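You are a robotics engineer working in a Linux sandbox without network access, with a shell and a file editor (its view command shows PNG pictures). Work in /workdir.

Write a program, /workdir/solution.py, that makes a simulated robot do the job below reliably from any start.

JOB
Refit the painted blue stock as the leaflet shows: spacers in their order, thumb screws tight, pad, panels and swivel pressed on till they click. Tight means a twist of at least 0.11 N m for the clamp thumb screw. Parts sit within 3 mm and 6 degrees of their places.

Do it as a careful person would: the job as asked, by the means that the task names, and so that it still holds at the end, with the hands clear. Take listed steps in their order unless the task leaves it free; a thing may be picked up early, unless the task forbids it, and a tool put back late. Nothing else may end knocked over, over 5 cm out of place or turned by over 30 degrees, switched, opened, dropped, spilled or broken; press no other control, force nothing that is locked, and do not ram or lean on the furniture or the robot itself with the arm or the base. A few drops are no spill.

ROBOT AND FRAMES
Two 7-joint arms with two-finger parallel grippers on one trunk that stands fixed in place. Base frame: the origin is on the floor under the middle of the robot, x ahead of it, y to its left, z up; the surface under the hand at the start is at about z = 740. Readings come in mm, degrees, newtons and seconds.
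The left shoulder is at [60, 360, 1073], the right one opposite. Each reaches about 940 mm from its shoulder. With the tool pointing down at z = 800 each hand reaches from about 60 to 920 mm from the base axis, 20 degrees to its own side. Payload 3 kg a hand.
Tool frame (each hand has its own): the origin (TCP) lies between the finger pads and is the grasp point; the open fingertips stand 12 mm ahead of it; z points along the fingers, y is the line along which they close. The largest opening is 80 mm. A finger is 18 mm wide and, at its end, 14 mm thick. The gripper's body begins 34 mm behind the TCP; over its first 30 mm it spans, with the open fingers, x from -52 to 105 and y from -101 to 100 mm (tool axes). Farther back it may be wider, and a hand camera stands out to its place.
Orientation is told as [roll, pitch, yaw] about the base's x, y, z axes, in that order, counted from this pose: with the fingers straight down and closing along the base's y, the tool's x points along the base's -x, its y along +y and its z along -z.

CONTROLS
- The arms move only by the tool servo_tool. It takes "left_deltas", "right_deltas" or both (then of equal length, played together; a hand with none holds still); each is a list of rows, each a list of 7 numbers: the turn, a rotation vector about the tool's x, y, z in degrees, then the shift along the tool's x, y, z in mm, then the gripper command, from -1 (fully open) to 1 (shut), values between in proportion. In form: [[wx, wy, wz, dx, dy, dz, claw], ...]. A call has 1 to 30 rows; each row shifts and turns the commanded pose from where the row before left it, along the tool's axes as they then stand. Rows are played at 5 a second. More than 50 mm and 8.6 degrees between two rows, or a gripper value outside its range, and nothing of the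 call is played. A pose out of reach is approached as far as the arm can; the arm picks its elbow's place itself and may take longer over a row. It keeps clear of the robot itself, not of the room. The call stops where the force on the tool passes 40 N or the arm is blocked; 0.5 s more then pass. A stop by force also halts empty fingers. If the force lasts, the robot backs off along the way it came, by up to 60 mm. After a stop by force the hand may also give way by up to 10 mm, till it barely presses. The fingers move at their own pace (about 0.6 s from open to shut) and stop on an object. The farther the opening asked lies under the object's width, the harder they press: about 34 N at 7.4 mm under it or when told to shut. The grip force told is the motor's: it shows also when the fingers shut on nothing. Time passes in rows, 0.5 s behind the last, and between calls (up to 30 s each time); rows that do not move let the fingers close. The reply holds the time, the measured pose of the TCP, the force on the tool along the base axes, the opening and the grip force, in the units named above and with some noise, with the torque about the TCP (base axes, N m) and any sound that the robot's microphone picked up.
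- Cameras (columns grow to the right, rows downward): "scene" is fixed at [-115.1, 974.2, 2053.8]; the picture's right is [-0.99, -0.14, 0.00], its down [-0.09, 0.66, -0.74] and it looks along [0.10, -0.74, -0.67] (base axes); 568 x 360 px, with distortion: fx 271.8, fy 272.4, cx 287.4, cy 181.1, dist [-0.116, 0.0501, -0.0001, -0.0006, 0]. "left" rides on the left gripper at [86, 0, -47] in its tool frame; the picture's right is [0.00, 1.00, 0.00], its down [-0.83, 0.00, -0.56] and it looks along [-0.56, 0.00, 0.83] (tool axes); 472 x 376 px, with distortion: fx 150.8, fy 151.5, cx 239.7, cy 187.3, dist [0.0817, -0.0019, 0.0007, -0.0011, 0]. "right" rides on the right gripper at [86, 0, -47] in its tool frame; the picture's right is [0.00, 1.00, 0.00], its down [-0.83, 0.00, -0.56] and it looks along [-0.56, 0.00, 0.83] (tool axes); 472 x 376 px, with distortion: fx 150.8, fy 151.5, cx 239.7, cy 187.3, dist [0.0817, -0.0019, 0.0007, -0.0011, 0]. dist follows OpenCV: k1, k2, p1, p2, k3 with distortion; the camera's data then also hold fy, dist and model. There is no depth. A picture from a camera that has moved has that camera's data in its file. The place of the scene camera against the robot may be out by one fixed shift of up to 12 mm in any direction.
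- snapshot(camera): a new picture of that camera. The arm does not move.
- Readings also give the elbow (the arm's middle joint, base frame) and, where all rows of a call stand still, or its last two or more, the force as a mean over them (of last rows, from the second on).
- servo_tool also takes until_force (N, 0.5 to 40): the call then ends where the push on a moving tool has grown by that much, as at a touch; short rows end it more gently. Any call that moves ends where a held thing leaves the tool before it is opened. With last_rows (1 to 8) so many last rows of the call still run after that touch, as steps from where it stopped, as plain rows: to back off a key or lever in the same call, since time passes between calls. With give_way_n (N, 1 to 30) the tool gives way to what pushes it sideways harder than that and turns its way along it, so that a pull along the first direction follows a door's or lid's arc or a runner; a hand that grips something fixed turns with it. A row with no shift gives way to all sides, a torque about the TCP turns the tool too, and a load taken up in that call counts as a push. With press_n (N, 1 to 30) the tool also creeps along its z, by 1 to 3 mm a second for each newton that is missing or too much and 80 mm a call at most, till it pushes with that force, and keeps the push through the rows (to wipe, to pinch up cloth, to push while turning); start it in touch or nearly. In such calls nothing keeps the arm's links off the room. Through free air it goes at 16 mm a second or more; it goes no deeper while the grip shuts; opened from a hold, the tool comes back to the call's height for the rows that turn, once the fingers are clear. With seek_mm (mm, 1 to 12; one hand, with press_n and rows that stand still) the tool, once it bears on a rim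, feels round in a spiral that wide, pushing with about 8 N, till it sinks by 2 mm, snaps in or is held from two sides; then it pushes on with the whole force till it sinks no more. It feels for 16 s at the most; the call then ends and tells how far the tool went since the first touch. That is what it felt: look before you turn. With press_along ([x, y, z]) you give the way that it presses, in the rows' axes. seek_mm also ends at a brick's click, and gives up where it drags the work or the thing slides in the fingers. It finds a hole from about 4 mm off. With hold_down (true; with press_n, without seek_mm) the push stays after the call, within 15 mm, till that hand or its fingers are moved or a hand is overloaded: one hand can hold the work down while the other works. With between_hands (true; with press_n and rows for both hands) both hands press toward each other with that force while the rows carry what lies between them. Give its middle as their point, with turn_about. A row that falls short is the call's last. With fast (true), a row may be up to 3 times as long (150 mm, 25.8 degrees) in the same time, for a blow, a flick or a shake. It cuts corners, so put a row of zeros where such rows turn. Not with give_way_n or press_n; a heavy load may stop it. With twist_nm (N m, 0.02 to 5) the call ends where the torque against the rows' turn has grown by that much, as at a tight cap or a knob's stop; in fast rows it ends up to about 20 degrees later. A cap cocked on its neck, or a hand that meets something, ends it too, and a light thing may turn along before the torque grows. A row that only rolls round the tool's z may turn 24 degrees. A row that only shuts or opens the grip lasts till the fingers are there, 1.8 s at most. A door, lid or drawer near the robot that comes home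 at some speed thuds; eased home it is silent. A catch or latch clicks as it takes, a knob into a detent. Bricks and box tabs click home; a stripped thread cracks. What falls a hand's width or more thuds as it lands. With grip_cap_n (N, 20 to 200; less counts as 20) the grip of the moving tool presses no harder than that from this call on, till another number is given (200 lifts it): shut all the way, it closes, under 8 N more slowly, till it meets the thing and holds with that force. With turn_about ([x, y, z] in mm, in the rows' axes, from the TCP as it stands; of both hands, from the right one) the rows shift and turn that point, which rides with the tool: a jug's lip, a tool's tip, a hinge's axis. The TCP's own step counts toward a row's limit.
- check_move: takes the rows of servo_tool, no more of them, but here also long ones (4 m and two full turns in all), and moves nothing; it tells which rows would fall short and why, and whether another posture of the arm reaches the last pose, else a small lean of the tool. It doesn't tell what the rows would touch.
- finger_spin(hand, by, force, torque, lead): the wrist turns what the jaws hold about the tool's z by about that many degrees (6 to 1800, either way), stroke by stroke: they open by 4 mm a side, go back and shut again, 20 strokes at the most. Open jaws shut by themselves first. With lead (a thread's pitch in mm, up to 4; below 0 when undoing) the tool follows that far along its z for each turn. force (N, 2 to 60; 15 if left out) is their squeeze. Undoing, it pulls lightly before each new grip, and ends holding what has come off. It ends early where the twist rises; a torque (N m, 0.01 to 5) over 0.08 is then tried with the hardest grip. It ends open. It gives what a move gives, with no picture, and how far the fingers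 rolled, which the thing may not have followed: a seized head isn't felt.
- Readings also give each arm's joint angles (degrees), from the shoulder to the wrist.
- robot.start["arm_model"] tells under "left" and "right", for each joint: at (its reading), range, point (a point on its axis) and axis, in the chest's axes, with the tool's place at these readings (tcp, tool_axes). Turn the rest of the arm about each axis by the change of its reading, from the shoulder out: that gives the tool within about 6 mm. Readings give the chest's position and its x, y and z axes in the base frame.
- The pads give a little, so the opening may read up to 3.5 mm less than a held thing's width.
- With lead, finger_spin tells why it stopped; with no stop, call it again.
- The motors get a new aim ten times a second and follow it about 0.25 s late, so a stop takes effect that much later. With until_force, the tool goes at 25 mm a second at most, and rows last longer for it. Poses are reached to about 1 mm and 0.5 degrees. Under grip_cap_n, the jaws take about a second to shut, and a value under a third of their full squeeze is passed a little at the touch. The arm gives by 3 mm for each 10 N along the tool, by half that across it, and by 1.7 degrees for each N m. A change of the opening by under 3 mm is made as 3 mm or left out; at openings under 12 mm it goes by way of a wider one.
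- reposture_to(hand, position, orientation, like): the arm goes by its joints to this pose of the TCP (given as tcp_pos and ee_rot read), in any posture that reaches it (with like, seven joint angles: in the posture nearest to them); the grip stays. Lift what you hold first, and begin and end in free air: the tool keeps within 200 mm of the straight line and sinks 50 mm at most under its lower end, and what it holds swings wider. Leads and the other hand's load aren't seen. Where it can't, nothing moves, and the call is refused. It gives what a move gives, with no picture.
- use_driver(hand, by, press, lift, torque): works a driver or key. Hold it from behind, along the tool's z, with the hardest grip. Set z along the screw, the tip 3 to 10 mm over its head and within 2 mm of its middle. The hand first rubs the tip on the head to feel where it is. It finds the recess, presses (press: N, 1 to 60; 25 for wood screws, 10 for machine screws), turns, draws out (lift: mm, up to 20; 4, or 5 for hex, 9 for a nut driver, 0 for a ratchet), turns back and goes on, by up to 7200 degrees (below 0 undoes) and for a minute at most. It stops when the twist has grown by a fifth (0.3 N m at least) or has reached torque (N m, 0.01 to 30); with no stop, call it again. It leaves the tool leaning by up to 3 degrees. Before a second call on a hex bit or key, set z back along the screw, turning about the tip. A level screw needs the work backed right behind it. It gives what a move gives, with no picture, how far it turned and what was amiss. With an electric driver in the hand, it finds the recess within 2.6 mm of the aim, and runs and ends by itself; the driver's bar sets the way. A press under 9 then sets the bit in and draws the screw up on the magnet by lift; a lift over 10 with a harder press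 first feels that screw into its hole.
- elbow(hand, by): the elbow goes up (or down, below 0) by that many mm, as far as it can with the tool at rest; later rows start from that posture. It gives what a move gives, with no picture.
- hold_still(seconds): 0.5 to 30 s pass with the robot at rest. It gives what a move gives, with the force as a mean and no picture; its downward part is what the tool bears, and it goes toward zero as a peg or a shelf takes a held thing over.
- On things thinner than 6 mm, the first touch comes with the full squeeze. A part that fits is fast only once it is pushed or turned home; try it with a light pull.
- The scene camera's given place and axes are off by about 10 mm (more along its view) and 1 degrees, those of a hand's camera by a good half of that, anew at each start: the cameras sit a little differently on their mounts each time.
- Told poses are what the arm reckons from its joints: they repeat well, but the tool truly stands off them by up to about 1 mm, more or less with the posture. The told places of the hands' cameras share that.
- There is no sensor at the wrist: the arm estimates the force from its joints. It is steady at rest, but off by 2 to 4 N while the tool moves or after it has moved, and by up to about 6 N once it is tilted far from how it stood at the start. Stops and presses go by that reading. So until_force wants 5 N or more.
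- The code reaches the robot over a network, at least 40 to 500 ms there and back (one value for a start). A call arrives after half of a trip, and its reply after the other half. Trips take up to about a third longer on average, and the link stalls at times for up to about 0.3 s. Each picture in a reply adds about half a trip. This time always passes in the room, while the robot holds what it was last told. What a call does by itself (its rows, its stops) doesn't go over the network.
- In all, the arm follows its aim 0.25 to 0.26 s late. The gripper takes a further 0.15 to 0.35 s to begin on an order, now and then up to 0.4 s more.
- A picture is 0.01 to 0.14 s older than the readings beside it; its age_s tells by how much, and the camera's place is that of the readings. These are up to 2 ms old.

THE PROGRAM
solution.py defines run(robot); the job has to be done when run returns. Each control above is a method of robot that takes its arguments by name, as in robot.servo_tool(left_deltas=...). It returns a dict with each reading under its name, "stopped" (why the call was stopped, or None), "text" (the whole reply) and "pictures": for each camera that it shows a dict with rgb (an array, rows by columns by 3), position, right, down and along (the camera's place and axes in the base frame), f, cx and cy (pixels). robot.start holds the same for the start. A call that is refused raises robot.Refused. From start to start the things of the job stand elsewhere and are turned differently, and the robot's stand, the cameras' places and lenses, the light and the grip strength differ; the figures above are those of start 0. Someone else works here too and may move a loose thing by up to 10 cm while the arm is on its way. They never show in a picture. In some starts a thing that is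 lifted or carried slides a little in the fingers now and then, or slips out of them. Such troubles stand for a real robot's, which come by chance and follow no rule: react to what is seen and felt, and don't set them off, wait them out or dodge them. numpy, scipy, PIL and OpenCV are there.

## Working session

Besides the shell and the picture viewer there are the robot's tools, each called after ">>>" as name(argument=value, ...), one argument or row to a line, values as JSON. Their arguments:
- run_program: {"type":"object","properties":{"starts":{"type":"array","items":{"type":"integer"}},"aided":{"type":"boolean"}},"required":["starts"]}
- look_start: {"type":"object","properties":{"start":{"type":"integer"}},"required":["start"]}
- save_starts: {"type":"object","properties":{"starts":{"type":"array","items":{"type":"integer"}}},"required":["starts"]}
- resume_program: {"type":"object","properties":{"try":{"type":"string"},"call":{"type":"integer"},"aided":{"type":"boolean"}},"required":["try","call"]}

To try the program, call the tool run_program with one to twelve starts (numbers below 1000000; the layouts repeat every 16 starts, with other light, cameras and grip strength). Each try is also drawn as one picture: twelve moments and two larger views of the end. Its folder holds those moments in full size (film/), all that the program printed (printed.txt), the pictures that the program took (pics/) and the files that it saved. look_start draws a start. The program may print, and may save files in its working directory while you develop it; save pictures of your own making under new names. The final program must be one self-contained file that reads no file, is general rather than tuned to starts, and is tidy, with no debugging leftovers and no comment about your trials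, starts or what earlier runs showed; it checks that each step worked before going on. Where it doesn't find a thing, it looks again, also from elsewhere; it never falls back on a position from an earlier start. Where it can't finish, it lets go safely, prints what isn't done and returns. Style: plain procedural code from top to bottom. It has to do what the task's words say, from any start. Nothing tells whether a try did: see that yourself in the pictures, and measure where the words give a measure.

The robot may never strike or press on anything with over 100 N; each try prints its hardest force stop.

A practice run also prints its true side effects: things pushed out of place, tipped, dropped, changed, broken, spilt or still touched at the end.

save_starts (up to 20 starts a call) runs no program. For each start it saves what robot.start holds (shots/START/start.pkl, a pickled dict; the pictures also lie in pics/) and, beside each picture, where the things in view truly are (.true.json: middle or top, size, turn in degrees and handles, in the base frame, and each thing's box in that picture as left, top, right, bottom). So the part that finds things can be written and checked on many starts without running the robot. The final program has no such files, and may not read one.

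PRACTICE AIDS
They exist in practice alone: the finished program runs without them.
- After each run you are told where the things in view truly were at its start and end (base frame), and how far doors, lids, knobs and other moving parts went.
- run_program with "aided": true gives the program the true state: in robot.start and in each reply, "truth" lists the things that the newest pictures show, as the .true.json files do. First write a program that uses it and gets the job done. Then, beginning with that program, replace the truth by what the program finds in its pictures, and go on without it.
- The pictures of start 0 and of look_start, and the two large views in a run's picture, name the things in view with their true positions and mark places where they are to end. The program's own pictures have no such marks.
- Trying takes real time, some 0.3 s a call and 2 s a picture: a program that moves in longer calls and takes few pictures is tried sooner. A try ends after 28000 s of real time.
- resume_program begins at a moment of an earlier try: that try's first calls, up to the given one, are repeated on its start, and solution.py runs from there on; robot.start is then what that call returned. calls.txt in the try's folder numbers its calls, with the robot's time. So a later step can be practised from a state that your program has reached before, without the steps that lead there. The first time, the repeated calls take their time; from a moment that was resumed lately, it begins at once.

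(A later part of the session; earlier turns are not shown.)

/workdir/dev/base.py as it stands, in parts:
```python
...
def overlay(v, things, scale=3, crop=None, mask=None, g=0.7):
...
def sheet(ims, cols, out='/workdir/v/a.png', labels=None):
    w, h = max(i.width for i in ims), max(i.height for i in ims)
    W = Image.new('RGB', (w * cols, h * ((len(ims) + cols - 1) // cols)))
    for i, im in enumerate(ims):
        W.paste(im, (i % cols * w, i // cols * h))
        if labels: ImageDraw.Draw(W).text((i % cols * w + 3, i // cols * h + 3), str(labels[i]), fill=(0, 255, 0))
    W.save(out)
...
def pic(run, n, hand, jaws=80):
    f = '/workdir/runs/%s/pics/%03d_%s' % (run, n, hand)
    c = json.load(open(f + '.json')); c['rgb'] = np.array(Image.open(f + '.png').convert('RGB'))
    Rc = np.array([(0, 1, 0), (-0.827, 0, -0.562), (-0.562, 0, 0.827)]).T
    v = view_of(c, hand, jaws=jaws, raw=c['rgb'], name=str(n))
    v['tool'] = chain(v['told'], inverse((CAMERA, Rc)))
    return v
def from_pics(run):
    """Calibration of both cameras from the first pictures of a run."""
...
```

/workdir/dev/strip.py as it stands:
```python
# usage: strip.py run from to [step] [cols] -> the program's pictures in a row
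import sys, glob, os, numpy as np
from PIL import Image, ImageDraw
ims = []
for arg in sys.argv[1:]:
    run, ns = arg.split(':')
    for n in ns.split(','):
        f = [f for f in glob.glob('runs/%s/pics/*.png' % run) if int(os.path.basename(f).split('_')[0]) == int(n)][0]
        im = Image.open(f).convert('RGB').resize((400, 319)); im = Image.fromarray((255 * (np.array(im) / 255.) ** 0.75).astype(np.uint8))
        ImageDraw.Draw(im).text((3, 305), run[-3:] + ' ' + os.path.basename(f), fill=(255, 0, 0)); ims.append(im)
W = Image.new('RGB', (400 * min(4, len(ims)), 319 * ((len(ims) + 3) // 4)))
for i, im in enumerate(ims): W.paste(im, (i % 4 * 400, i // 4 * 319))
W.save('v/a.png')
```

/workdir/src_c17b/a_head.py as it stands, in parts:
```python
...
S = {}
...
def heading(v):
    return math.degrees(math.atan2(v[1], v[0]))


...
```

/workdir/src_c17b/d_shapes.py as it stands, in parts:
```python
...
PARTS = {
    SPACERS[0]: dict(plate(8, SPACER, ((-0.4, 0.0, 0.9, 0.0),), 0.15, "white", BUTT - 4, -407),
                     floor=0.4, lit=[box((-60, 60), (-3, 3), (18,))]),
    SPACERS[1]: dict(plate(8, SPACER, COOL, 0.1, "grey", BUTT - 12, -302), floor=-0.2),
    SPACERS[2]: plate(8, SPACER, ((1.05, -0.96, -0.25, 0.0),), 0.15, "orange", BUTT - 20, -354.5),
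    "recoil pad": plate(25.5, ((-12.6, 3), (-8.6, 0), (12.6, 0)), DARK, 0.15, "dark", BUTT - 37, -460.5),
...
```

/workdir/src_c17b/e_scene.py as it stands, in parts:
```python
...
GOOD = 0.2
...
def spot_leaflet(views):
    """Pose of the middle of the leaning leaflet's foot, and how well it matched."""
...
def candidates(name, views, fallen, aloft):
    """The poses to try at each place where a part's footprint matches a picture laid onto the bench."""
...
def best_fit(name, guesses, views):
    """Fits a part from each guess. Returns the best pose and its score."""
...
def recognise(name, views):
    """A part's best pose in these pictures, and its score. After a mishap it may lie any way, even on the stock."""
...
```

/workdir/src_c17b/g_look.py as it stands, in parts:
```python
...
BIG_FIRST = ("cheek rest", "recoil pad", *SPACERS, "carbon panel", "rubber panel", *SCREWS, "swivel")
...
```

```bash
cd /workdir; cat src/j_run.py; grep -n "^def " src/h_handle.py src/g_look.py src/f_plan.py src/e_scene.py | cut -c1-140
```

```text
# ---------------------------------------------------------------- the job

ORDER = (*SPACERS, "recoil pad", "cheek rest", *SCREWS, "rubber panel", "carbon panel", "swivel")
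SLIDING = (*SPACERS, "cheek rest")


def recover(name):
    """Looks how a part lies after a mishap, and sets it upright if it has fallen over.

    The blue cheek rest does not stand out against the blue stock: unless it is seen elsewhere, it is where it was felt.
    """
    felt = S["poses"][name]
    if name == "cheek rest" and on_stock(name, felt):
        hand = hand_for(name)
        take_over(hand)
        if not measure(name, look_at_seat(hand, name)) or on_stock(name, S["poses"][name]):
            S["poses"][name] = felt
            return S["upset"].remove(name)
    for _ in range(6):
        hand = hand_for(name)
        take_over(hand)
        locate(hand, name)
        if not has_fallen(name, S["poses"][name]):
            return S["upset"].remove(name)
        if not (push_clear(hand, name) or rearrange(hand, name) or make_room(hand, name)):
            break
    raise Trouble("the %s cannot be set upright" % name)


def bring(hand, name):
    if name == "recoil pad":
        return bring_pad(hand, name)
    fetch(hand, name)
    if name in SPACERS:
        slide_in(hand, on_the_stock(ROD_MIDDLE, ROD_TIPS - 4, 0), S["stock"][1][:, 1], 22, 0.5)
    elif name == "cheek rest":
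        slide_in(hand, on_the_stock(COMB - 63.3, PARTS[name]["seat"][1], 0), S["stock"][1][:, 0], 35, 4.0)
    else:
        drop_in(hand, name)


def drive_home(hand, name):
    """Pushes, presses or turns a part home. Returns False if one that is to latch or come tight has not."""
    if name in SCREWS:
        return tighten(hand, name)
    push = {"plate": push_plate, "cheek": push_cheek_rest}.get(PARTS[name]["kind"], press_on_top)
    if name in SLIDING or not S["latched"]:
        push(hand, name)
    return name in SLIDING or S["latched"]


def is_home(hand, name):
    """Looks whether a part sits in its seat; the cheek rest counts where it was felt."""
    felt = S["poses"][name]
    views = look_at_seat(hand, name)
    S["poses"][name] = felt if name == "cheek rest" else seat(name)
    if name != "cheek rest" and not measure(name, views):
        raise Trouble("the %s is not in its seat" % name)
    return np.abs(at(inverse(seat(name)), S["poses"][name][0])).max() < (2.5 if name in SLIDING else 4)


def refit(name):
    """Tries to bring one part home. Returns whether it is."""
    surveyed = S["stale"] or name not in S["poses"]
    if surveyed:
        survey()
    if name not in S["poses"]:
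        raise Trouble("the %s is nowhere to be seen" % name)
    for part in loose():
        if part in S["upset"]:
            recover(part)
    begun = on_stock(name, S["poses"][name])
    if not begun and PARTS[name]["kind"] in ("plate", "cheek"):
        clear_zones(name)
    hand = hand_for(name)
    take_over(hand)
    views = look_at_seat(hand, name)
    if not surveyed and forget_missing(views, loose()):
        raise Trouble("a part has been moved")
    if not begun:
        S["latched"] = False
        bring(hand, name)
    fast = drive_home(hand, name)
    return is_home(hand, name) and fast


def prepare():
    find_stock()
    for hand in HANDS[::-1]:
        calibrate(hand)
    S["poses"] = {name: home(name) for name in PARTS if "home" in PARTS[name]}
    return True


def secure_screws():
    """Takes thumb screws off the very edge of the board, from which the least jolt would roll them."""
    if S["stale"]:
        survey()
    for name in sorted((name for name in SCREWS if name in S["poses"]), key=lambda name: S["poses"][name][0][0]):
        if S["poses"][name][0][2] > BOARD + 7 and from_the_edge(S["poses"][name][0]) < 12:
            hand = hand_for(name)
            take_over(hand)
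            locate(hand, name)
            plan = relocation(hand, name, 0.0)
            if plan:
                carry(hand, name, *plan)
    return True


def stand_clear():
    park("right")
    travel("left", bench(vec(10, -30, 1000))[0], upright(), 80)
    return True


def persist(job, *names, tries=10):
    """Runs a step until it reports success, clearing up after each mishap. Returns whether it did."""
    for _ in range(tries):
        try:
            if job(*names):
                return True
        except Exception as trouble:
            print("trying again:", trouble)
            withdraw()
            S["upset"].update(names)
            S["stale"] = "slipped" not in str(trouble)
    return False


def run(robot):
    S.update(robot=robot, reply=robot.start, command={}, aim={}, jaws={}, mount={}, white={}, held={}, poses={},
             done=set(), upset=set(), stuck=set(), failures=[], surveys=0, stale=True)
    for hand in HANDS:
        S["jaws"][hand], S["mount"][hand], S["white"][hand] = 80, np.zeros(6), vec(136, 125, 110)
        take_pose_as_aim(hand)
    if persist(prepare, tries=3):
        persist(secure_screws, tries=3)
        for name in ORDER:
            S["latched"] = False
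            if not persist(refit, name):
                break
            S["done"].add(name)
        persist(stand_clear, tries=2)
    left = [name for name in ORDER if name not in S["done"]]
    print("not done: " + ", ".join(left) if left else "done")
src/h_handle.py:5:def approach(hand, name, p, R, jaws):
src/h_handle.py:19:def pick(hand, name, grasp):
src/h_handle.py:32:def holding_pose(hand, pose):
src/h_handle.py:37:def let_go(hand, spread=12.0, aside=0 * Z):
src/h_handle.py:47:def touch_down(hand, pose):
src/h_handle.py:59:def rearrange(hand, name, away=0.0):
src/h_handle.py:74:def nudge(hand, name, stroke):
src/h_handle.py:88:def push_clear(hand, name):
src/h_handle.py:98:def set_aside(name, away=0.0):
src/h_handle.py:106:def carry(hand, name, grasp, place):
src/h_handle.py:118:def pass_on(giver, grasp, place):
src/h_handle.py:142:def clear_zones(name):
src/h_handle.py:153:def make_room(hand, name):
src/h_handle.py:170:def fetch(hand, name):
src/h_handle.py:184:def withdraw():
src/g_look.py:17:def camera_pose(hand, place, R):
src/g_look.py:23:def look(hand, pose):
src/g_look.py:32:def close_views(hand, centre):
src/g_look.py:51:def place_bench(stock):
src/g_look.py:57:def find_stock():
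src/g_look.py:71:def calibrate(hand):
src/g_look.py:93:def loose():
src/g_look.py:97:def shows(view, name):
src/g_look.py:105:def forget_missing(views, names):
src/g_look.py:119:def survey():
src/g_look.py:139:def refit_stock(views):
src/g_look.py:155:def look_at_seat(hand, name):
src/g_look.py:161:def measure(name, views):
src/g_look.py:187:def locate(hand, name):
src/g_look.py:207:def look_in_hand(hand):
src/f_plan.py:15:def enter(heights, piece):
src/f_plan.py:22:def height_map(*left_out):
src/f_plan.py:31:def widened(heights, margin):
src/f_plan.py:36:def margin_maps(*left_out):
src/f_plan.py:42:def under(heights, pose, points):
src/f_plan.py:49:def clearance(heights, pose, points):
src/f_plan.py:54:def from_shoulder(hand, pose):
src/f_plan.py:58:def wrist_angle(hand, pose, yaw):
src/f_plan.py:63:def unwrapped_yaw(hand, pose, near=np.mean(WRIST_RANGE)):
src/f_plan.py:68:def wrist_bend(hand, pose):
src/f_plan.py:78:def strain(hand, pose):
src/f_plan.py:92:def awkwardness(maps, hand, pose, points):
src/f_plan.py:102:def route(hand, start, yaw, end):
src/f_plan.py:112:def present_yaw(hand):
src/f_plan.py:116:def free_height(hand, poses, jaws):
src/f_plan.py:131:def raised(pose, height):
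src/f_plan.py:135:def reachable(hand, poses, spare=0.0):
src/f_plan.py:146:def travel(hand, p, R, jaws=None):
src/f_plan.py:165:def lower(hand, p, R, jaws=None):
src/f_plan.py:174:def twist(hand):
src/f_plan.py:179:def get_up(hand):
src/f_plan.py:196:def park(hand):
src/f_plan.py:212:def take_over(hand):
src/f_plan.py:221:def hand_for(name):
src/f_plan.py:230:def twins(name, pose):
src/f_plan.py:235:def grasps(name):
src/f_plan.py:266:def rescue_grasps(name):
src/f_plan.py:281:def ranked(maps, hand, pose, choices):
src/f_plan.py:291:def deliveries(maps, hand, name, grip_pose, points):
src/f_plan.py:301:def final_grasps(maps, hand, name):
src/f_plan.py:308:def direct_grasp(hand, name):
src/f_plan.py:316:def free_floor(heights, name):
src/f_plan.py:324:def zones_to_keep(name):
src/f_plan.py:329:def parkings(hand, name, choices, away):
src/f_plan.py:353:def relocation(hand, name, away):
src/f_plan.py:363:def swept(grasp):
src/f_plan.py:369:def meeting(poses):
src/f_plan.py:385:def offers(giver, name, wanted):
src/f_plan.py:408:def rescue(giver, name):
src/f_plan.py:427:def on_its_lugs(name, pose):
src/f_plan.py:435:def cramped(maps, name, pose):
src/f_plan.py:439:def cheapest_stroke(hand, plans):
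src/f_plan.py:447:def levelling_stroke(hand, name):
src/f_plan.py:460:def free_run(heights, name, way):
src/f_plan.py:477:def pushing_stroke(hand, name, last_resort=False):
src/f_plan.py:508:def pushers(maps, hand, body, way, most):
src/e_scene.py:15:def bench(p, R=np.eye(3)):
src/e_scene.py:20:def on_bench(points):
src/e_scene.py:24:def seat(name):
src/e_scene.py:28:def home(name):
src/e_scene.py:33:def at_home(name):
src/e_scene.py:37:def grid(height, cell):
src/e_scene.py:43:def from_the_edge(p):
src/e_scene.py:49:def floor_under(p):
src/e_scene.py:53:def likeness(view, colour):
src/e_scene.py:70:def laid_out(view, colour, plane, mask):
src/e_scene.py:77:def match(image, pieces, turns, cell):
src/e_scene.py:93:def spot_stock(views):
src/e_scene.py:106:def board_colour(views):
src/e_scene.py:115:def spot_leaflet(views):
src/e_scene.py:128:def on_stock(name, pose):
src/e_scene.py:138:def on_top(pose):
src/e_scene.py:142:def has_fallen(name, pose):
src/e_scene.py:147:def looks(name, pose):
src/e_scene.py:155:def standing(*left_out):
src/e_scene.py:161:def racks_before(view, p):
src/e_scene.py:167:def masks_for(name, pose, views):
src/e_scene.py:173:def usual_tilts(name):
src/e_scene.py:182:def open_ground(name, plane, aloft):
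src/e_scene.py:199:def from_above(view, plane):
src/e_scene.py:205:def peaks_of(score, least):
src/e_scene.py:209:def candidates(name, views, fallen, aloft):
src/e_scene.py:236:def thin_steel(views, masks, plane):
src/e_scene.py:247:def swivel_candidates(views, fallen, aloft):
src/e_scene.py:267:def agreement(shape, pose, views, masks):
src/e_scene.py:280:def share_seen(points, views, masks):
src/e_scene.py:284:def post_share(pose, views, masks):
src/e_scene.py:293:def lugs_show(shape, pose, views, masks):
src/e_scene.py:305:def supported(name, pose, heights):
src/e_scene.py:314:def best_fit(name, guesses, views):
src/e_scene.py:345:def hole_darkness(pose, views):
src/e_scene.py:357:def recognise(name, views):
```

```bash
cd /workdir; sed -n 1,60p src/h_handle.py; sed -n 153,215p src/h_handle.py; sed -n 93,215p src/g_look.py; sed -n 868,925p runs/097_start268/calls.txt | cut -c1-150
```

```text
# ---------------------------------------------------------------- handling parts

def approach(hand, name, p, R, jaws):
    """Lowers the fingers beside a loose part, after a last look whether it is still there.

    The pose counts as a failure until the caller strikes it off.
    """
    S["failures"].append((p, R))
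    travel(hand, p, R, jaws)
    if forget_missing([snap(hand)], [name]):
        raise Trouble("the %s has been moved" % name)
    settle(hand, p, R, guard=9, step=5)
    if np.linalg.norm(tool(hand)[0] - p) > 2.5:
        raise Trouble("the fingers did not get down beside the %s" % name)


def pick(hand, name, grasp):
    approach(hand, name, *chain(S["poses"][name], grasp["pose"]), grasp["jaws"])
    width = grip(hand, 0)
    if abs(width - grasp["width"]) > 3.5:
        grip(hand, grasp["jaws"])
        raise Trouble("the %s was not gripped well" % name)
    S["failures"].pop()
    S["held"][hand] = [name, inverse(grasp["pose"]), width, S["poses"].pop(name)]
    if shift(hand, 12 * Z, step=4):
        check_grip(hand)
        raise Trouble("the %s did not come up" % name)


def holding_pose(hand, pose):
    """Where the tool has to be for the held part to be in this pose."""
    return chain(pose, inverse(S["held"][hand][1]))


def let_go(hand, spread=12.0, aside=0 * Z):
    name, held, width = S["held"].pop(hand)[:3]
    S["poses"][name] = chain(tool(hand), held)
    S["jaws"][hand] = width + spread
    shift(hand, 0.0, rest=4)
    if aside.any():
        shift(hand, aside)
    shift(hand, 25 * Z, step=8)


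def touch_down(hand, pose):
    """Brings the held part down until it bears on what it is to lie on in this pose."""
    travel(hand, *holding_pose(hand, pose))
    look_in_hand(hand)
    p, R = holding_pose(hand, pose)
    if settle(hand, p + 15 * Z, R, guard=9, step=5):
        check_grip(hand)
        raise Trouble("something is in the way of the %s" % S["held"][hand][0])
    feel(hand, -21 * Z)
    check_grip(hand)


def rearrange(hand, name, away=0.0):
    """Carries a part to a free place from which it can go straight to its seat, or else nudges it so that it can
def make_room(hand, name):
    """Moves a part's nearest loose neighbour away, or else pushes the part as far as can be done.

    Returns whether either could be done.
    """
    strays = [stray for stray in loose() if stray != name and not at_home(stray)]
    distance, stray = min(((np.linalg.norm(S["poses"][stray][0] - S["poses"][name][0]), stray) for stray in strays),
                          default=(math.inf, None))
    if distance < 140 and stray not in S["stuck"]:
        S["stuck"].add(stray)
        set_aside(stray, 120.0)
        S["stuck"].remove(stray)
        take_over(hand)
        return True
    return nudge(hand, name, pushing_stroke(hand, name, last_resort=True))


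def fetch(hand, name):
    """Takes up a part in a grip that suits its seat; where there is none, it or its neighbour is moved first."""
    for _ in range(8):
        locate(hand, name)
        if push_clear(hand, name):
            continue
        grasp = direct_grasp(hand, name)
        if grasp:
            return pick(hand, name, grasp)
        if not (rearrange(hand, name) or make_room(hand, name)):
            break
    raise Trouble("the %s cannot be gripped for its seat" % name)


def withdraw():
    """After a mishap: notes which parts may have stirred, lays back what is still held and takes the hands up."""
    for hand in HANDS:
        take_pose_as_aim(hand)
        S["upset"].update(name for name in loose() if np.linalg.norm(S["poses"][name][0] - tool(hand)[0]) < 120)
    for hand in HANDS:
        if hand in S["held"] and abs(opening(hand) - S["held"][hand][2]) > 3:
            name, held, _, origin = S["held"].pop(hand)
            p, R = chain(tool(hand), held)
            drop = 0.0 if on_stock(name, (p, R)) else clearance(height_map(), (p, R), PARTS[name]["hull"])
            S["poses"][name] = origin if np.linalg.norm((p - origin[0])[:2]) < 10 else (p - max(drop, 0) * Z, R)
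            S["upset"].add(name)
        if hand in S["held"]:
            try:
                park(other(hand))
                touch_down(hand, S["held"][hand][3])
            except Trouble:
                feel(hand, -70 * Z, step=3)
            let_go(hand)
        shift(hand, max(0.0, 865 - tool(hand)[0][2]) * Z, step=10)
def loose():
    return [name for name in BIG_FIRST if name in S["poses"] and name not in S["done"]]


def shows(view, name):
    """Whether a picture shows most of a part's place from well above."""
    pose = S["poses"][name]
    sight = eye(view)[0] - pose[0]
    steep = np.linalg.norm(sight) < 1.5 * sight[2]
    return steep and share_seen(at(pose, PARTS[name]["pieces"][0]), [view], masks_for(name, pose, [view])) > 0.6


def forget_missing(views, names):
    """Forgets the places of parts that these pictures show to be gone. Returns whether there were any."""
    gone = []
    for name in names:
        pose, near = S["poses"][name], [view for view in views if shows(view, name)]
        if near and name != "swivel" and not on_stock(name, pose):
            share = agreement(looks(name, pose), pose, near, masks_for(name, pose, near))
            if share is not None and share < 0.08:
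                gone.append(name)
    for name in gone:
        del S["poses"][name]
    return bool(gone)


def survey():
    """Looks over the whole bench for the leaflet and for the parts that are not where they were."""
    views, aside = [], STATION_SHIFTS[S["surveys"] % len(STATION_SHIFTS)]
    S["surveys"] += 1
    S["stale"] = False
    for hand in sorted(HANDS, key=lambda hand: abs(tool(hand)[0][1])):
        take_over(hand)
        for x, y, pitch in STATIONS[hand]:
            views += look(hand, camera_pose(hand, bench(vec(x, y, 985) + aside)[0], upright(0, 0, pitch)))
    leaflet, score = spot_leaflet(views)
    if score > S["leaflet score"]:
        S["leaflet"], S["leaflet score"] = leaflet, score
    forget_missing(views, loose())
    for name in BIG_FIRST:
        if name not in S["poses"]:
            pose, score = recognise(name, views)
            if score > GOOD / 2:
                S["poses"][name] = pose


def refit_stock(views):
    """Updates the stock's pose; the parts on it ride along. Beyond its play between the pegs, the board has slid."""
    masks = [covered(view, standing()[1:]) for view in views]
    pose, support = fit(STOCK, S["stock"], views, masks, vec(3, 3, 1, 0.3, 0.3, 2), (7, 5, 3, 2, 1.5, 1.5))
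    if support < 0.5:
        raise Trouble("the stock is not where it was")
    slide = (pose[0] - S["bench"][0]) * vec(1, 1, 0)
    slide *= np.linalg.norm(slide) > 7
    for name, (p, R) in S["poses"].items():
        if on_stock(name, (p, R)):
            S["poses"][name] = chain(pose, chain(inverse(S["stock"]), (p, R)))
        elif floor_under(p) == BOARD:
            S["poses"][name] = p + slide, R
    S["stock"], S["bench"] = pose, (S["bench"][0] + slide, S["bench"][1])


def look_at_seat(hand, name):
    views = close_views(hand, at(S["stock"], vec(0, np.clip(PARTS[name]["seat"][1], -150, 60), 25)))
    refit_stock(views)
    return views


def measure(name, views):
    """Refines a part's pose from close pictures. Returns whether it was there."""
    known, kind = S["poses"][name], PARTS[name]["kind"]
    guesses, free = [known], not on_stock(name, known)
    if free and kind == "plate":
        guesses += [(at(known, slide * X), known[1]) for slide in SLIDES]
    elif free and kind != "swivel" and not has_fallen(name, known):
        level = turn((heading(known[1][:, 0]) if kind != "screw" else 0) * Z)
        slides = (0, *SLIDES) if kind == "cheek" else (0,)
        guesses += [(known[0] + slide * level[:, 1], level @ tilt) for tilt in usual_tilts(name) for slide in slides]
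    pose, score = best_fit(name, guesses, views)
    if name in S["upset"] or (score < 2 * GOOD and len(guesses) > 1 and kind != "plate"):
        pose, score = max((pose, score), recognise(name, views), key=lambda result: result[1])
    if score < GOOD * (0.7 if kind == "screw" else 1):
        del S["poses"][name]
        return False
    if name == "recoil pad" and name in S["upset"] and free:
        facing = max((pose, (pose[0], pose[1] @ turn(180 * Z))), key=lambda either: hole_darkness(either, views))
        pose = best_fit(name, [facing], views)[0]
    if kind == "screw" and abs(pose[1][2, 2]) < 0.9:
        across = unit(np.cross(pose[1][:, 2], Z))
        pose = pose[0], np.c_[np.cross(across, pose[1][:, 2]), across, pose[1][:, 2]]
    S["poses"][name] = pose
    return True


def locate(hand, name):
    """Measures a part from close by, following it where it lies a little way off."""
    for _ in range(3):
        expected = S["poses"][name][0]
        try:
            views = close_views(hand, expected)
        except Trouble:
            del S["poses"][name]
            raise
        if not measure(name, views):
            pose, score = recognise(name, views)
            if score < GOOD / 2:
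                break
            S["poses"][name] = pose
        elif np.linalg.norm(S["poses"][name][0] - expected) < 25:
            return
    S["poses"].pop(name, None)
    raise Trouble("the %s is not where it was" % name)


def look_in_hand(hand):
    """Refines the pose of the held part between the fingers, where it may have slid."""
    check_grip(hand)
    name, held = S["held"][hand][:2]
    if PARTS[name]["kind"] == "plate":
        return
    view = snap(hand)
    view.update(told=chain(inverse(view["tool"]), view["told"]), tool=(np.zeros(3), np.eye(3)))
    roll = 5 if PARTS[name]["kind"] == "panel" else 0.7
868 1340.7 s servo_tool
869 1340.9 s snapshot
870 1341.2 s check_move
871 1342.9 s servo_tool
872 1344.0 s servo_tool
873 1344.2 s snapshot
874 1345.0 s check_move
875 1348.1 s servo_tool
876 1349.7 s servo_tool
877 1350.3 s check_move
878 1354.2 s servo_tool
879 1355.2 s servo_tool
880 1355.4 s snapshot
881 1355.7 s check_move
882 1356.9 s servo_tool
883 1358.0 s servo_tool
884 1358.2 s snapshot
885 1358.4 s check_move
886 1360.3 s servo_tool
887 1362.1 s servo_tool
888 1362.3 s snapshot
889 1368.8 s check_move
890 1370.0 s servo_tool
891 1371.0 s servo_tool
892 1371.2 s snapshot
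893 1371.5 s check_move
894 1372.7 s servo_tool
895 1373.8 s servo_tool
896 1374.0 s snapshot
897 1374.3 s check_move
898 1375.4 s servo_tool
899 1376.5 s servo_tool
900 1376.6 s snapshot
901 1379.5 s check_move
902 1380.6 s servo_tool
903 1381.7 s servo_tool
904 1381.9 s snapshot
905 1382.2 s check_move
906 1383.3 s servo_tool
907 1384.3 s servo_tool
908 1384.5 s snapshot
909 1384.8 s check_move
910 1386.6 s servo_tool
911 1388.3 s servo_tool
912 1389.3 s servo_tool
913 1389.5 s snapshot
914 1392.5 s check_move
915 1393.6 s servo_tool
916 1396.8 s servo_tool
917 1397.8 s servo_tool
918 1398.0 s snapshot
919 1398.3 s check_move
920 1399.4 s servo_tool
921 1400.5 s servo_tool
922 1400.7 s snapshot
923 1400.9 s check_move
924 1402.0 s servo_tool
925 1403.1 s servo_tool
```

```bash
cd /workdir; python3 dev/strip.py 097_start268:42,70,868,872,876,880,884,889,893,897,900,907
```

```text
(no output)
```

View /workdir/v/a.png

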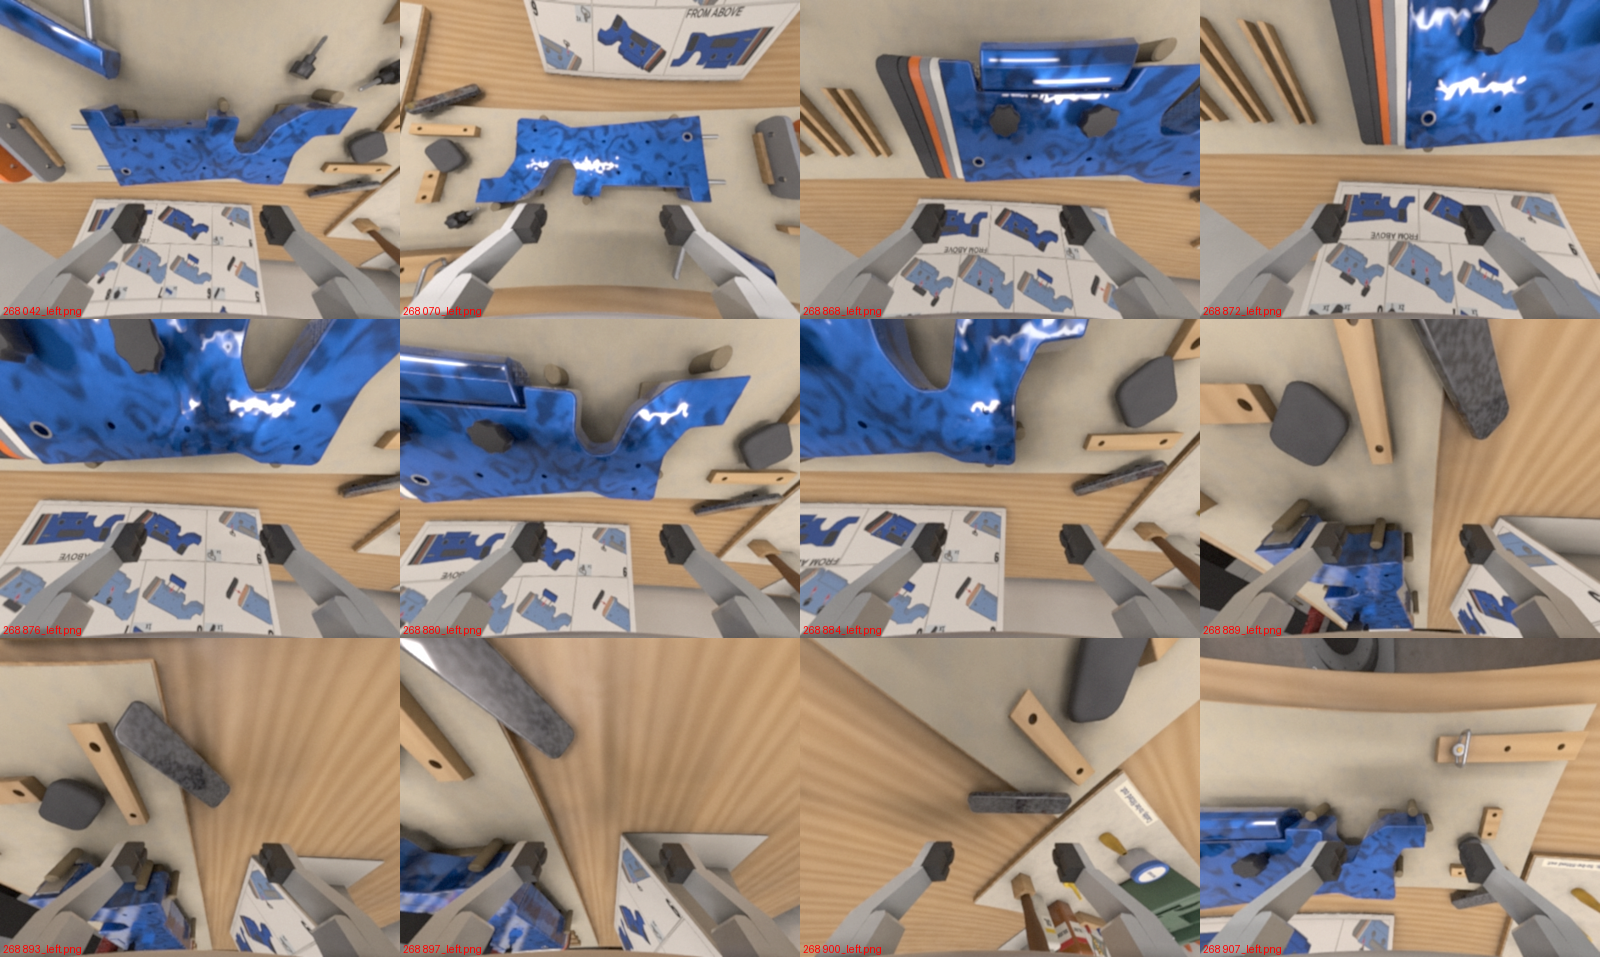

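```bash
cd /workdir; sed -n 49,68p src/e_scene.py; sed -n 142,235p src/e_scene.py; sed -n 267,380p src/e_scene.py; grep -n "BIG_FIRST\b" src/*.py | head -3; grep -n "rubber panel\"\|carbon panel\"" src/d_shapes.py src/e_scene.py; grep -n "^GOOD" src/*.py
```

```text
def floor_under(p):
    return BOARD if from_the_edge(p) > 0 else TABLE


def likeness(view, colour):
    """How much each pixel looks like this colour, from 0 to 1. Black faces in the shade glow warm from the board."""
    if colour not in view["maps"]:
        red, green, blue = np.moveaxis(view["rgb"] / S["white"][view["camera"]], -1, 0)
        warmth = (red - blue) / (red + blue + 0.1)
        warm_glow = np.maximum(0.01, 0.23 - 0.6 * red)
        ramps = {"blue": [(-warmth - 0.15) / 0.15],
                 "dark": [(0.9 - red) / 0.2, (warm_glow - warmth) / 0.06, (warmth + 0.4) / 0.1],
                 "grey": [(0.0 - warmth) / 0.06, (warmth + 0.4) / 0.1, (1.3 - red) / 0.2],
                 "steel": [(0.0 - warmth) / 0.06, (warmth + 0.4) / 0.1, (red - 0.45) / 0.15],
                 "white": [(blue - 0.9) / 0.2, (0.01 - warmth) / 0.04, (warmth + 0.3) / 0.1],
                 "paper": [(0.11 - warmth) / 0.08],
                 "orange": [((red - green) / (red + green + 0.1) - 0.17) / 0.08]}[colour]
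        view["maps"][colour] = np.prod(np.clip(ramps, 0, 1), axis=0).astype(np.float32)
    return view["maps"][colour]

def has_fallen(name, pose):
    """Whether a part in this pose lies on its face or its back, where no grip suits its seat."""
    return pose[1][2, 2] < {"screw": -0.6, "plate": 0.75}.get(PARTS[name]["kind"], 0.6)


def looks(name, pose):
    """The shape by which a part is recognised. Dropped onto the stock, the swivel stands out by its brightness."""
    shape = FALLEN[name] if has_fallen(name, pose) else PARTS[name]
    if name == "swivel" and on_top(pose) and not on_stock(name, pose):
        return dict(shape, tint=BRIGHT_STEEL, colour="steel", lit=shape["pieces"], stands_out=True)
    return shape


def standing(*left_out):
    """The stock, its pegs and all parts that lie somewhere, as (shape, pose) pairs."""
    parts = [(PARTS[name], pose) for name, pose in S["poses"].items() if name not in left_out]
    return [(STOCK, S["stock"]), (dict(pieces=PEGS), S["bench"]), *parts]


def racks_before(view, p):
    """The racks that stand between the camera and a point, as a (shape, pose) pair."""
    low, high = sorted(on_bench([eye(view)[0], p])[:, 1])
    return dict(pieces=[rack for rack in RACKS if low + 8 < rack[:, 1].mean() < high - 8]), S["bench"]


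def masks_for(name, pose, views):
    """What hides a part or could be taken for it. The stock does neither to a part that sits on its top."""
    things = [] if "stands_out" in looks(name, pose) else standing(name)[int(on_top(pose)):]
    return [covered(view, things + [racks_before(view, pose[0])] * (name in S["upset"])) for view in views]


def usual_tilts(name):
    kind = PARTS[name]["kind"]
    if kind == "screw":
        return [turn(yaw * Z) @ turn(80 * Y) for yaw in range(0, 360, 40)]
    tilts = {"cheek": [(0, 0, 0), (0, 0, 180)],
             "panel": [(0, 0, 0), (20, 0, 0), (-20, 0, 0), (0, 20, 0), (0, -20, 0)]}.get(kind, [(0, 0, 0)])
    return [turn(vec(*tilt)) for tilt in tilts]


def open_ground(name, plane, aloft):
    """The points of a grid at which to look for a part: over the stock, or else on the free bench.

    Pale parts are not looked for where paper could be taken for them.
    """
    x, y = plane[..., 0], plane[..., 1]
    if aloft:
        return (abs(x) < 80) & (abs(y + 30) < 205)
    leaflet = at(inverse(S["leaflet"]), at(S["bench"], plane))
    bare = (x > TABLE_FRONT) & (y > TABLE_END) & (y < 480) & ((y < 415) | (x < 50)) & (x < 260)
    bare &= (leaflet[..., 0] < 0) | (abs(leaflet[..., 1]) > 215)
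    if PARTS[name]["colour"] in ("white", "grey"):
        bare &= ((x > LABEL[0]) | (y > LABEL[1])) & (y < NEIGHBOUR[0][:, 1].min())
        bare &= (x < WORK_BOARD[:, 0].max()) | (name == "swivel")
    return bare


def from_above(view, plane):
    """The points of a grid that a picture shows from steeply enough."""
    sight = on_bench(eye(view)[0]) - plane
    return np.linalg.norm(sight, axis=2) < 1.5 * sight[..., 2] + 30


def peaks_of(score, least):
    return (score > least) & (score == cv2.dilate(score, np.ones((11, 11), np.uint8)))


def candidates(name, views, fallen, aloft):
    """The poses to try at each place where a part's footprint matches a picture laid onto the bench."""
    if name == "swivel":
        return swivel_candidates(views, fallen, aloft)
    shape = FALLEN[name] if fallen else PARTS[name]
    tilts = shape["tilts"] if fallen else usual_tilts(name)
    rise = shape["height"] if fallen else 19 if shape["kind"] in ("cheek", "plate") else 12
    footprint = shape["pieces"][0] @ tilts[0].T if fallen else shape["pieces"][0]
    turns = [turn(yaw * Z) for yaw in ((0,) if name in SCREWS else range(-84, 90, 12))]
    plane, found = grid(TOP + 10 if aloft else BOARD + min(rise + 4, 13), 3.0), []
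    ground, things = open_ground(name, plane, aloft), standing(name)[aloft:]
    for view in views:
        camera = on_bench(eye(view)[0])
        image = laid_out(view, shape["colour"], at(S["bench"], plane), covered(view, things))[0]
        score, which = match(image * ground, [footprint], turns, 3.0)
        for cell in map(tuple, np.argwhere(peaks_of(score, 0.3) & from_above(view, plane))):
            ray = plane[cell] - camera
            height = (TOP if aloft else floor_under(at(S["bench"], plane[cell]))) + rise
            found.append((score[cell], bench(camera + ray * (height - camera[2]) / ray[2], turns[which[cell]])))
    poses = []
    for _, pose in sorted(found, key=lambda entry: -entry[0]):
        if all(np.linalg.norm(pose[0] - known[0]) > 18 for known in poses):
            poses.append(pose)
    lifts = [max(0, -(shape["points"] @ tilt[2]).min() - rise) * (shape["kind"] == "plate") for tilt in tilts]
    return [[(p + lift * Z, R @ tilt) for tilt, lift in zip(tilts, lifts)] for p, R in poses[:4]]


def agreement(shape, pose, views, masks):
    """Share of the silhouette that has the part's colour, less what spills over round it; None if it is hidden."""
    inside, around = [], []
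    for view, hidden in zip(views, masks):
        body, whole, unlit = (paint(view, np.zeros_like(hidden), pieces, pose) for pieces in
                              (shape.get("lit", shape["pieces"][:1]), shape["pieces"], shape.get("unlit", [])))
        ring = cv2.dilate(whole, np.ones((9, 9), np.uint8)) > cv2.dilate(whole, np.ones((5, 5), np.uint8))
        inside.append(likeness(view, shape["colour"])[(hidden == 0) & (body > unlit)])
        around.append(likeness(view, shape["colour"])[(hidden == 0) & (ring | (unlit > 0))])
    inside, around = np.concatenate(inside), np.concatenate(around)
    return inside.mean() - 0.7 * around.mean() if min(len(inside), len(around)) > 30 else None


def share_seen(points, views, masks):
    return np.mean([sample(hidden, project(view, points), 1) == 0 for view, hidden in zip(views, masks)])


def post_share(pose, views, masks):
    """How much the places of the cheek rest's posts look like steel. Its body looks much the same either way round."""
    body, *posts = PARTS["cheek rest"]["pieces"]
    seen = np.concatenate([likeness(view, "grey")[paint(view, np.zeros_like(hidden), posts, pose)
                                                  > paint(view, hidden.copy(), [body], pose)]
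                           for view, hidden in zip(views, masks)])
    return seen.mean() if len(seen) > 30 else 0.5


def lugs_show(shape, pose, views, masks):
    """Whether a panel's lugs show as dark spots on its upper face."""
    rings = np.array([[turn(angle * Z) @ X * radius for angle in range(0, 360, 30)] for radius in (1.5, 3.5, 9)])
    found = []
    for (view, hidden), side in itertools.product(zip(views, masks), (1, -1)):
        uv = project(view, at(pose, side * shape["lug"] + 6.3 * Z + rings) + 5 * Z)
        if not sample(hidden, uv, 1).any():
            brightness = sample(view["rgb"], uv).mean(2) + 1
            found.append(np.percentile(brightness[:2], 15) / np.percentile(brightness[2], 25))
    return bool(found) and np.median(found) < 0.8


def supported(name, pose, heights):
    """Whether a part could rest in this pose: neither sunk into the bench nor hanging in the air."""
    points = at(pose, PARTS[name]["points"])
    sunk = max(floor_under(p) - p[2] for p in points[np.argsort(points[:, 2])[:8]])
    askew = PARTS[name]["kind"] == "panel" and -0.97 < pose[1][2, 2] < 0
    allowed = 4 if has_fallen(name, pose) else 6
    return on_stock(name, pose) or (sunk < allowed and not askew and clearance(heights, pose, PARTS[name]["hull"]) < 5)


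def best_fit(name, guesses, views):
    """Fits a part from each guess. Returns the best pose and its score."""
    def remoteness(view):
        return np.linalg.norm(eye(view)[0] - place) + 1000.0 * sample(covered(view), project(view, [place]), 1)[0, 0]

    def scored(guess, reaches):
        pose, support = fit(shape, guess, near, masks, play, reaches)
        odds = 1 if supported(name, pose, heights) else 0.5
        if shape["kind"] == "panel":
            odds *= 1 if lugs_show(shape, pose, near, masks) == has_fallen(name, pose) else 0.4
        elif shape["kind"] == "swivel" and not on_stock(name, pose):
            odds *= min(1.0, 1.5 * share_seen(at(pose, LOOP_AND_STEM), near, masks))
        elif pose[1][2, 2] < -0.9:
            odds *= 0.75
        elif shape is PARTS["cheek rest"]:
            odds *= min(1.0, 0.3 + 1.2 * post_share(pose, near, masks))
        return pose, odds * support * (agreement(shape, pose, near, masks) or 0)

    shape, place, heights = looks(name, guesses[0]), guesses[0][0], widened(height_map(name), 4)
    near = sorted(views, key=remoteness)[:3]
    near = near[:2] + [view for view in near[2:] if remoteness(view) < 300]
    masks = masks_for(name, guesses[0], near)
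    on_rods = name in SPACERS and on_stock(name, guesses[0])
    play = PLAY["on the rods" if on_rods else shape.get("play", shape["kind"])]
    if "core" in shape:
        core = dict(shape, pieces=shape["core"])
        guesses = [fit(core, guess, near, masks, play, (14, 10, 6))[0] for guess in guesses]
    rough = sorted((scored(guess, (7, 5, 4, 2.5)) for guess in guesses), key=lambda result: -result[1])
    return max((scored(pose, (3, 2, 1.5)) for pose, _ in rough[:3]), key=lambda result: result[1])


def hole_darkness(pose, views):
    """How dark the spots are at which the pad has its holes in this pose; a middling value where they are hidden."""
    found = []
    for view, x in itertools.product(views, (-37.5, 37.5)):
        spots = at(pose, [(x + aside, 12.6, 0) for aside in (0, -1.5, 1.5, -9, 9)])
        uv, hidden = project(view, spots), masks_for("recoil pad", pose, [view])[0]
        if unit(eye(view)[0] - spots[0]) @ pose[1][:, 1] > 0.2 and not sample(hidden, uv, 1).any():
            brightness = sample(view["rgb"], uv)[0].mean(1)
            found.append(1 - brightness[:3].min() / brightness[3:].min())
    return max(found, default=0.2)


def recognise(name, views):
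    """A part's best pose in these pictures, and its score. After a mishap it may lie any way, even on the stock."""
    ways = (False, True) if name in S["upset"] else (False,)
    levels = ways if PARTS[name]["kind"] in ("screw", "panel", "swivel") else (False,)
    places = [guesses for fallen, aloft in itertools.product(ways, levels)
              for guesses in candidates(name, views, fallen, aloft)]
    places += [[home(name)]] if "home" in PARTS[name] else []
    fits = [best_fit(name, guesses, views) for guesses in places]
    return max(fits, key=lambda result: result[1], default=(None, 0.0))
src/g_look.py:14:BIG_FIRST = ("cheek rest", "recoil pad", *SPACERS, "carbon panel", "rubber panel", *SCREWS, "swivel")
src/g_look.py:94:    return [name for name in BIG_FIRST if name in S["poses"] and name not in S["done"]]
src/g_look.py:132:    for name in BIG_FIRST:
src/d_shapes.py:104:    "rubber panel": shape_of(
src/d_shapes.py:110:    "carbon panel": shape_of(
src/d_shapes.py:135:    "rubber panel": dict(PARTS["rubber panel"], tilts=OVER, height=12,
src/d_shapes.py:137:    "carbon panel": dict(PARTS["carbon panel"], tilts=OVER, height=9,
src/e_scene.py:8:GOOD = 0.2
```

```bash
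cd /workdir; sed -n 100,140p src/d_shapes.py; cat > dev/t268.py <<'EOF'
exec(open('dev/base.py').read())
run='097_start268'
from_pics(run)
views=[pic(run,n,'left') for n in (76,80,85,89)]+[pic(run,n,'right') for n in (98,103,107)]
S['leaflet'],sc=spot_leaflet(views)
for name in BIG_FIRST:
    if name not in S['poses']:
        if 'panel' in name:
            for g in candidates(name,views,False,False):
                p,s=best_fit(name,g,views); print('   ',name,p[0],round(heading(p[1][:,0])),p[1][:,2],round(s,2))
        pose,score=recognise(name,views)
        print(name,pose[0] if pose else None,round(score,2))
        if score>GOOD/2: S['poses'][name]=pose
sheet([overlay(v,[(PARTS[n],S['poses'][n]) for n in ('rubber panel','carbon panel') if n in S['poses']],scale=2) for v in views[:4]],2)
EOF
python3 dev/t268.py
```

```text
        grips=[(X, (0.75, y, 4), 30.6, abs(y) / 3) for y in (0, -15, 15)],
        spins=[], seat=(COMB - 16, -74.5, 0), clear=-35 * X),
    SCREWS[0]: thumb_screw(-35.5),
    SCREWS[1]: thumb_screw(-113.5),
    "rubber panel": shape_of(
        [slab(58, 38, 12, ((0, 3), (3, 0), (9, 0), (12.2, 3)))], DARK, unseen=[box((-20, 20), (-3, 3), (-8,))],
        kind="panel", colour="dark", thickness=12, lug=17 * X, angles=(-30, 30),
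        grips=[(X, (0, y, 12), 56.5, abs(y) / 2) for y in (0, -8, 8)]
        + [(Y, (x, 0, 12), 37, 3 + abs(x) / 4) for x in (0, -13, 13)],
        spins=[turn(180 * Z)], seat=(24.0, 98.4, 19), clear=3.5 * Z),
    "carbon panel": shape_of(
        [slab(32, 110, 7.5, ((3.5, 0), (7.8, 0), (9.2, 1.5)))], DARK,
        unseen=[box((-3, 3), (-38, 38), (-8,)), box((-16, 16), (-55, 55), (0,))], kind="panel", colour="dark",
        grips=[(X, (0, y, 11.5), 31, abs(y) / 6) for y in (0, -15, 15, -30, 30)], thickness=9, lug=35 * Y,
        angles=(-23, 23), spins=[turn(180 * Z)], seat=(24.3, -47.5, 19), clear=3.5 * Z),
    "swivel": shape_of(
        [rod((0, 0, 5), (0, 0, 7.2), 7), LOOP_TOP, *LOOP_SIDES], STEEL, 0.1, unseen=[rod((0, 0, -15.5), (0, 0, 5), 5)],
        lit=[LOOP_TOP], kind="swivel", colour="grey",
        grips=[(turn(facet * Z) @ X, (0, 0, 8.5), 12.8, 0) for facet in (11.25, -11.25)] + [(Y, (0, 0, 22), 37, 30)],
        angles=(-30, 30), spins=[turn(180 * Z)], seat=(32.3, -144.4, 25.5), clear=0 * Z, home=(-157, 202.5, 779.5))}

# How each part looks after it has fallen over: the tilts to try, its height then, and the grips for taking it up.
# Such a grip is a closing axis, the way of the fingers, a place for the TCP and the width there.
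OVER = [turn(180 * Y)]
FALLEN = {
    **{name: dict(PARTS[name], tilts=[turn(tilt * X) for tilt in (90, 68, -68, 52, -52)],
                  height=PARTS[name]["thickness"] / 2, lit=PARTS[name]["pieces"], cants=(0, -10, 10, -20, 20),
                  grips=[(Z, -side * Y, (x, side * 9.5, 0), 38) for x in (-45, 45, -57, 57) for side in (1, -1)])
       for name in (*SPACERS, "recoil pad")},
    **{name: dict(PARTS[name], tilts=OVER, height=6,
                  grips=[(turn(yaw * Z) @ Y, Z, (0, 0, -21), 12) for yaw in range(0, 180, 30)]) for name in SCREWS},
    "cheek rest": dict(PARTS["cheek rest"], core=PARTS["cheek rest"]["pieces"][:1], play="flat", height=15.5,
                       unlit=[rod((46, y, 0), (63.3, y, 0), 3.9) for y in (-39, 39)],
                       grips=[(Y, -X, (48, y, 0), 7.5) for y in (-39, 39)],
                       tilts=[turn(yaw * Z) @ turn(-tilt * Y) for tilt in (90, 122) for yaw in (0, 180)]),
    "rubber panel": dict(PARTS["rubber panel"], tilts=OVER, height=12,
                         grips=[(Y, Z, (x, 0, -1.3), 37) for x in (0, -14, 14)] + [(X, Z, (0, 0, -1.3), 56.5)]),
    "carbon panel": dict(PARTS["carbon panel"], tilts=OVER, height=9,
                         grips=[(X, Z, (0, y, -4.3), 31) for y in (-36, -18, 18, 36)]),
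    "swivel": dict(PARTS["swivel"], play="rolling", pieces=WHOLE_SWIVEL, lit=WHOLE_SWIVEL,
                   grips=[(R @ Y, R @ X, R @ vec(-7.5, 0, -8.5), 12.8)
cheek rest [492.57 -39.21 771.34] 0.6
    carbon panel [745.17 434.52 746.42] 38 [-0.02 -0.26  0.97] 0.2
    carbon panel [610.5  385.49 766.78] -46 [-0.1   0.17  0.98] 0.2
    carbon panel [682.55 440.55 762.09] -59 [-0.04  0.12  0.99] 0.04
carbon panel [610.5  385.49 766.78] 0.2
    rubber panel [723.82 449.31 757.48] -46 [0.38 0.   0.93] 0.14
    rubber panel [758.83 412.22 747.12] -52 [0.5  0.23 0.83] 0.34
    rubber panel [523.35 260.63 765.02] 9 [-0.33 -0.13  0.94] 0.05
    rubber panel [638.39 -32.54 764.9 ] 3 [0.31 0.14 0.94] 0.02
rubber panel [758.83 412.22 747.12] 0.34
first thumb screw [520.6  253.23 766.45] 0.64
second thumb screw [527.73 362.23 766.4 ] 0.62
```

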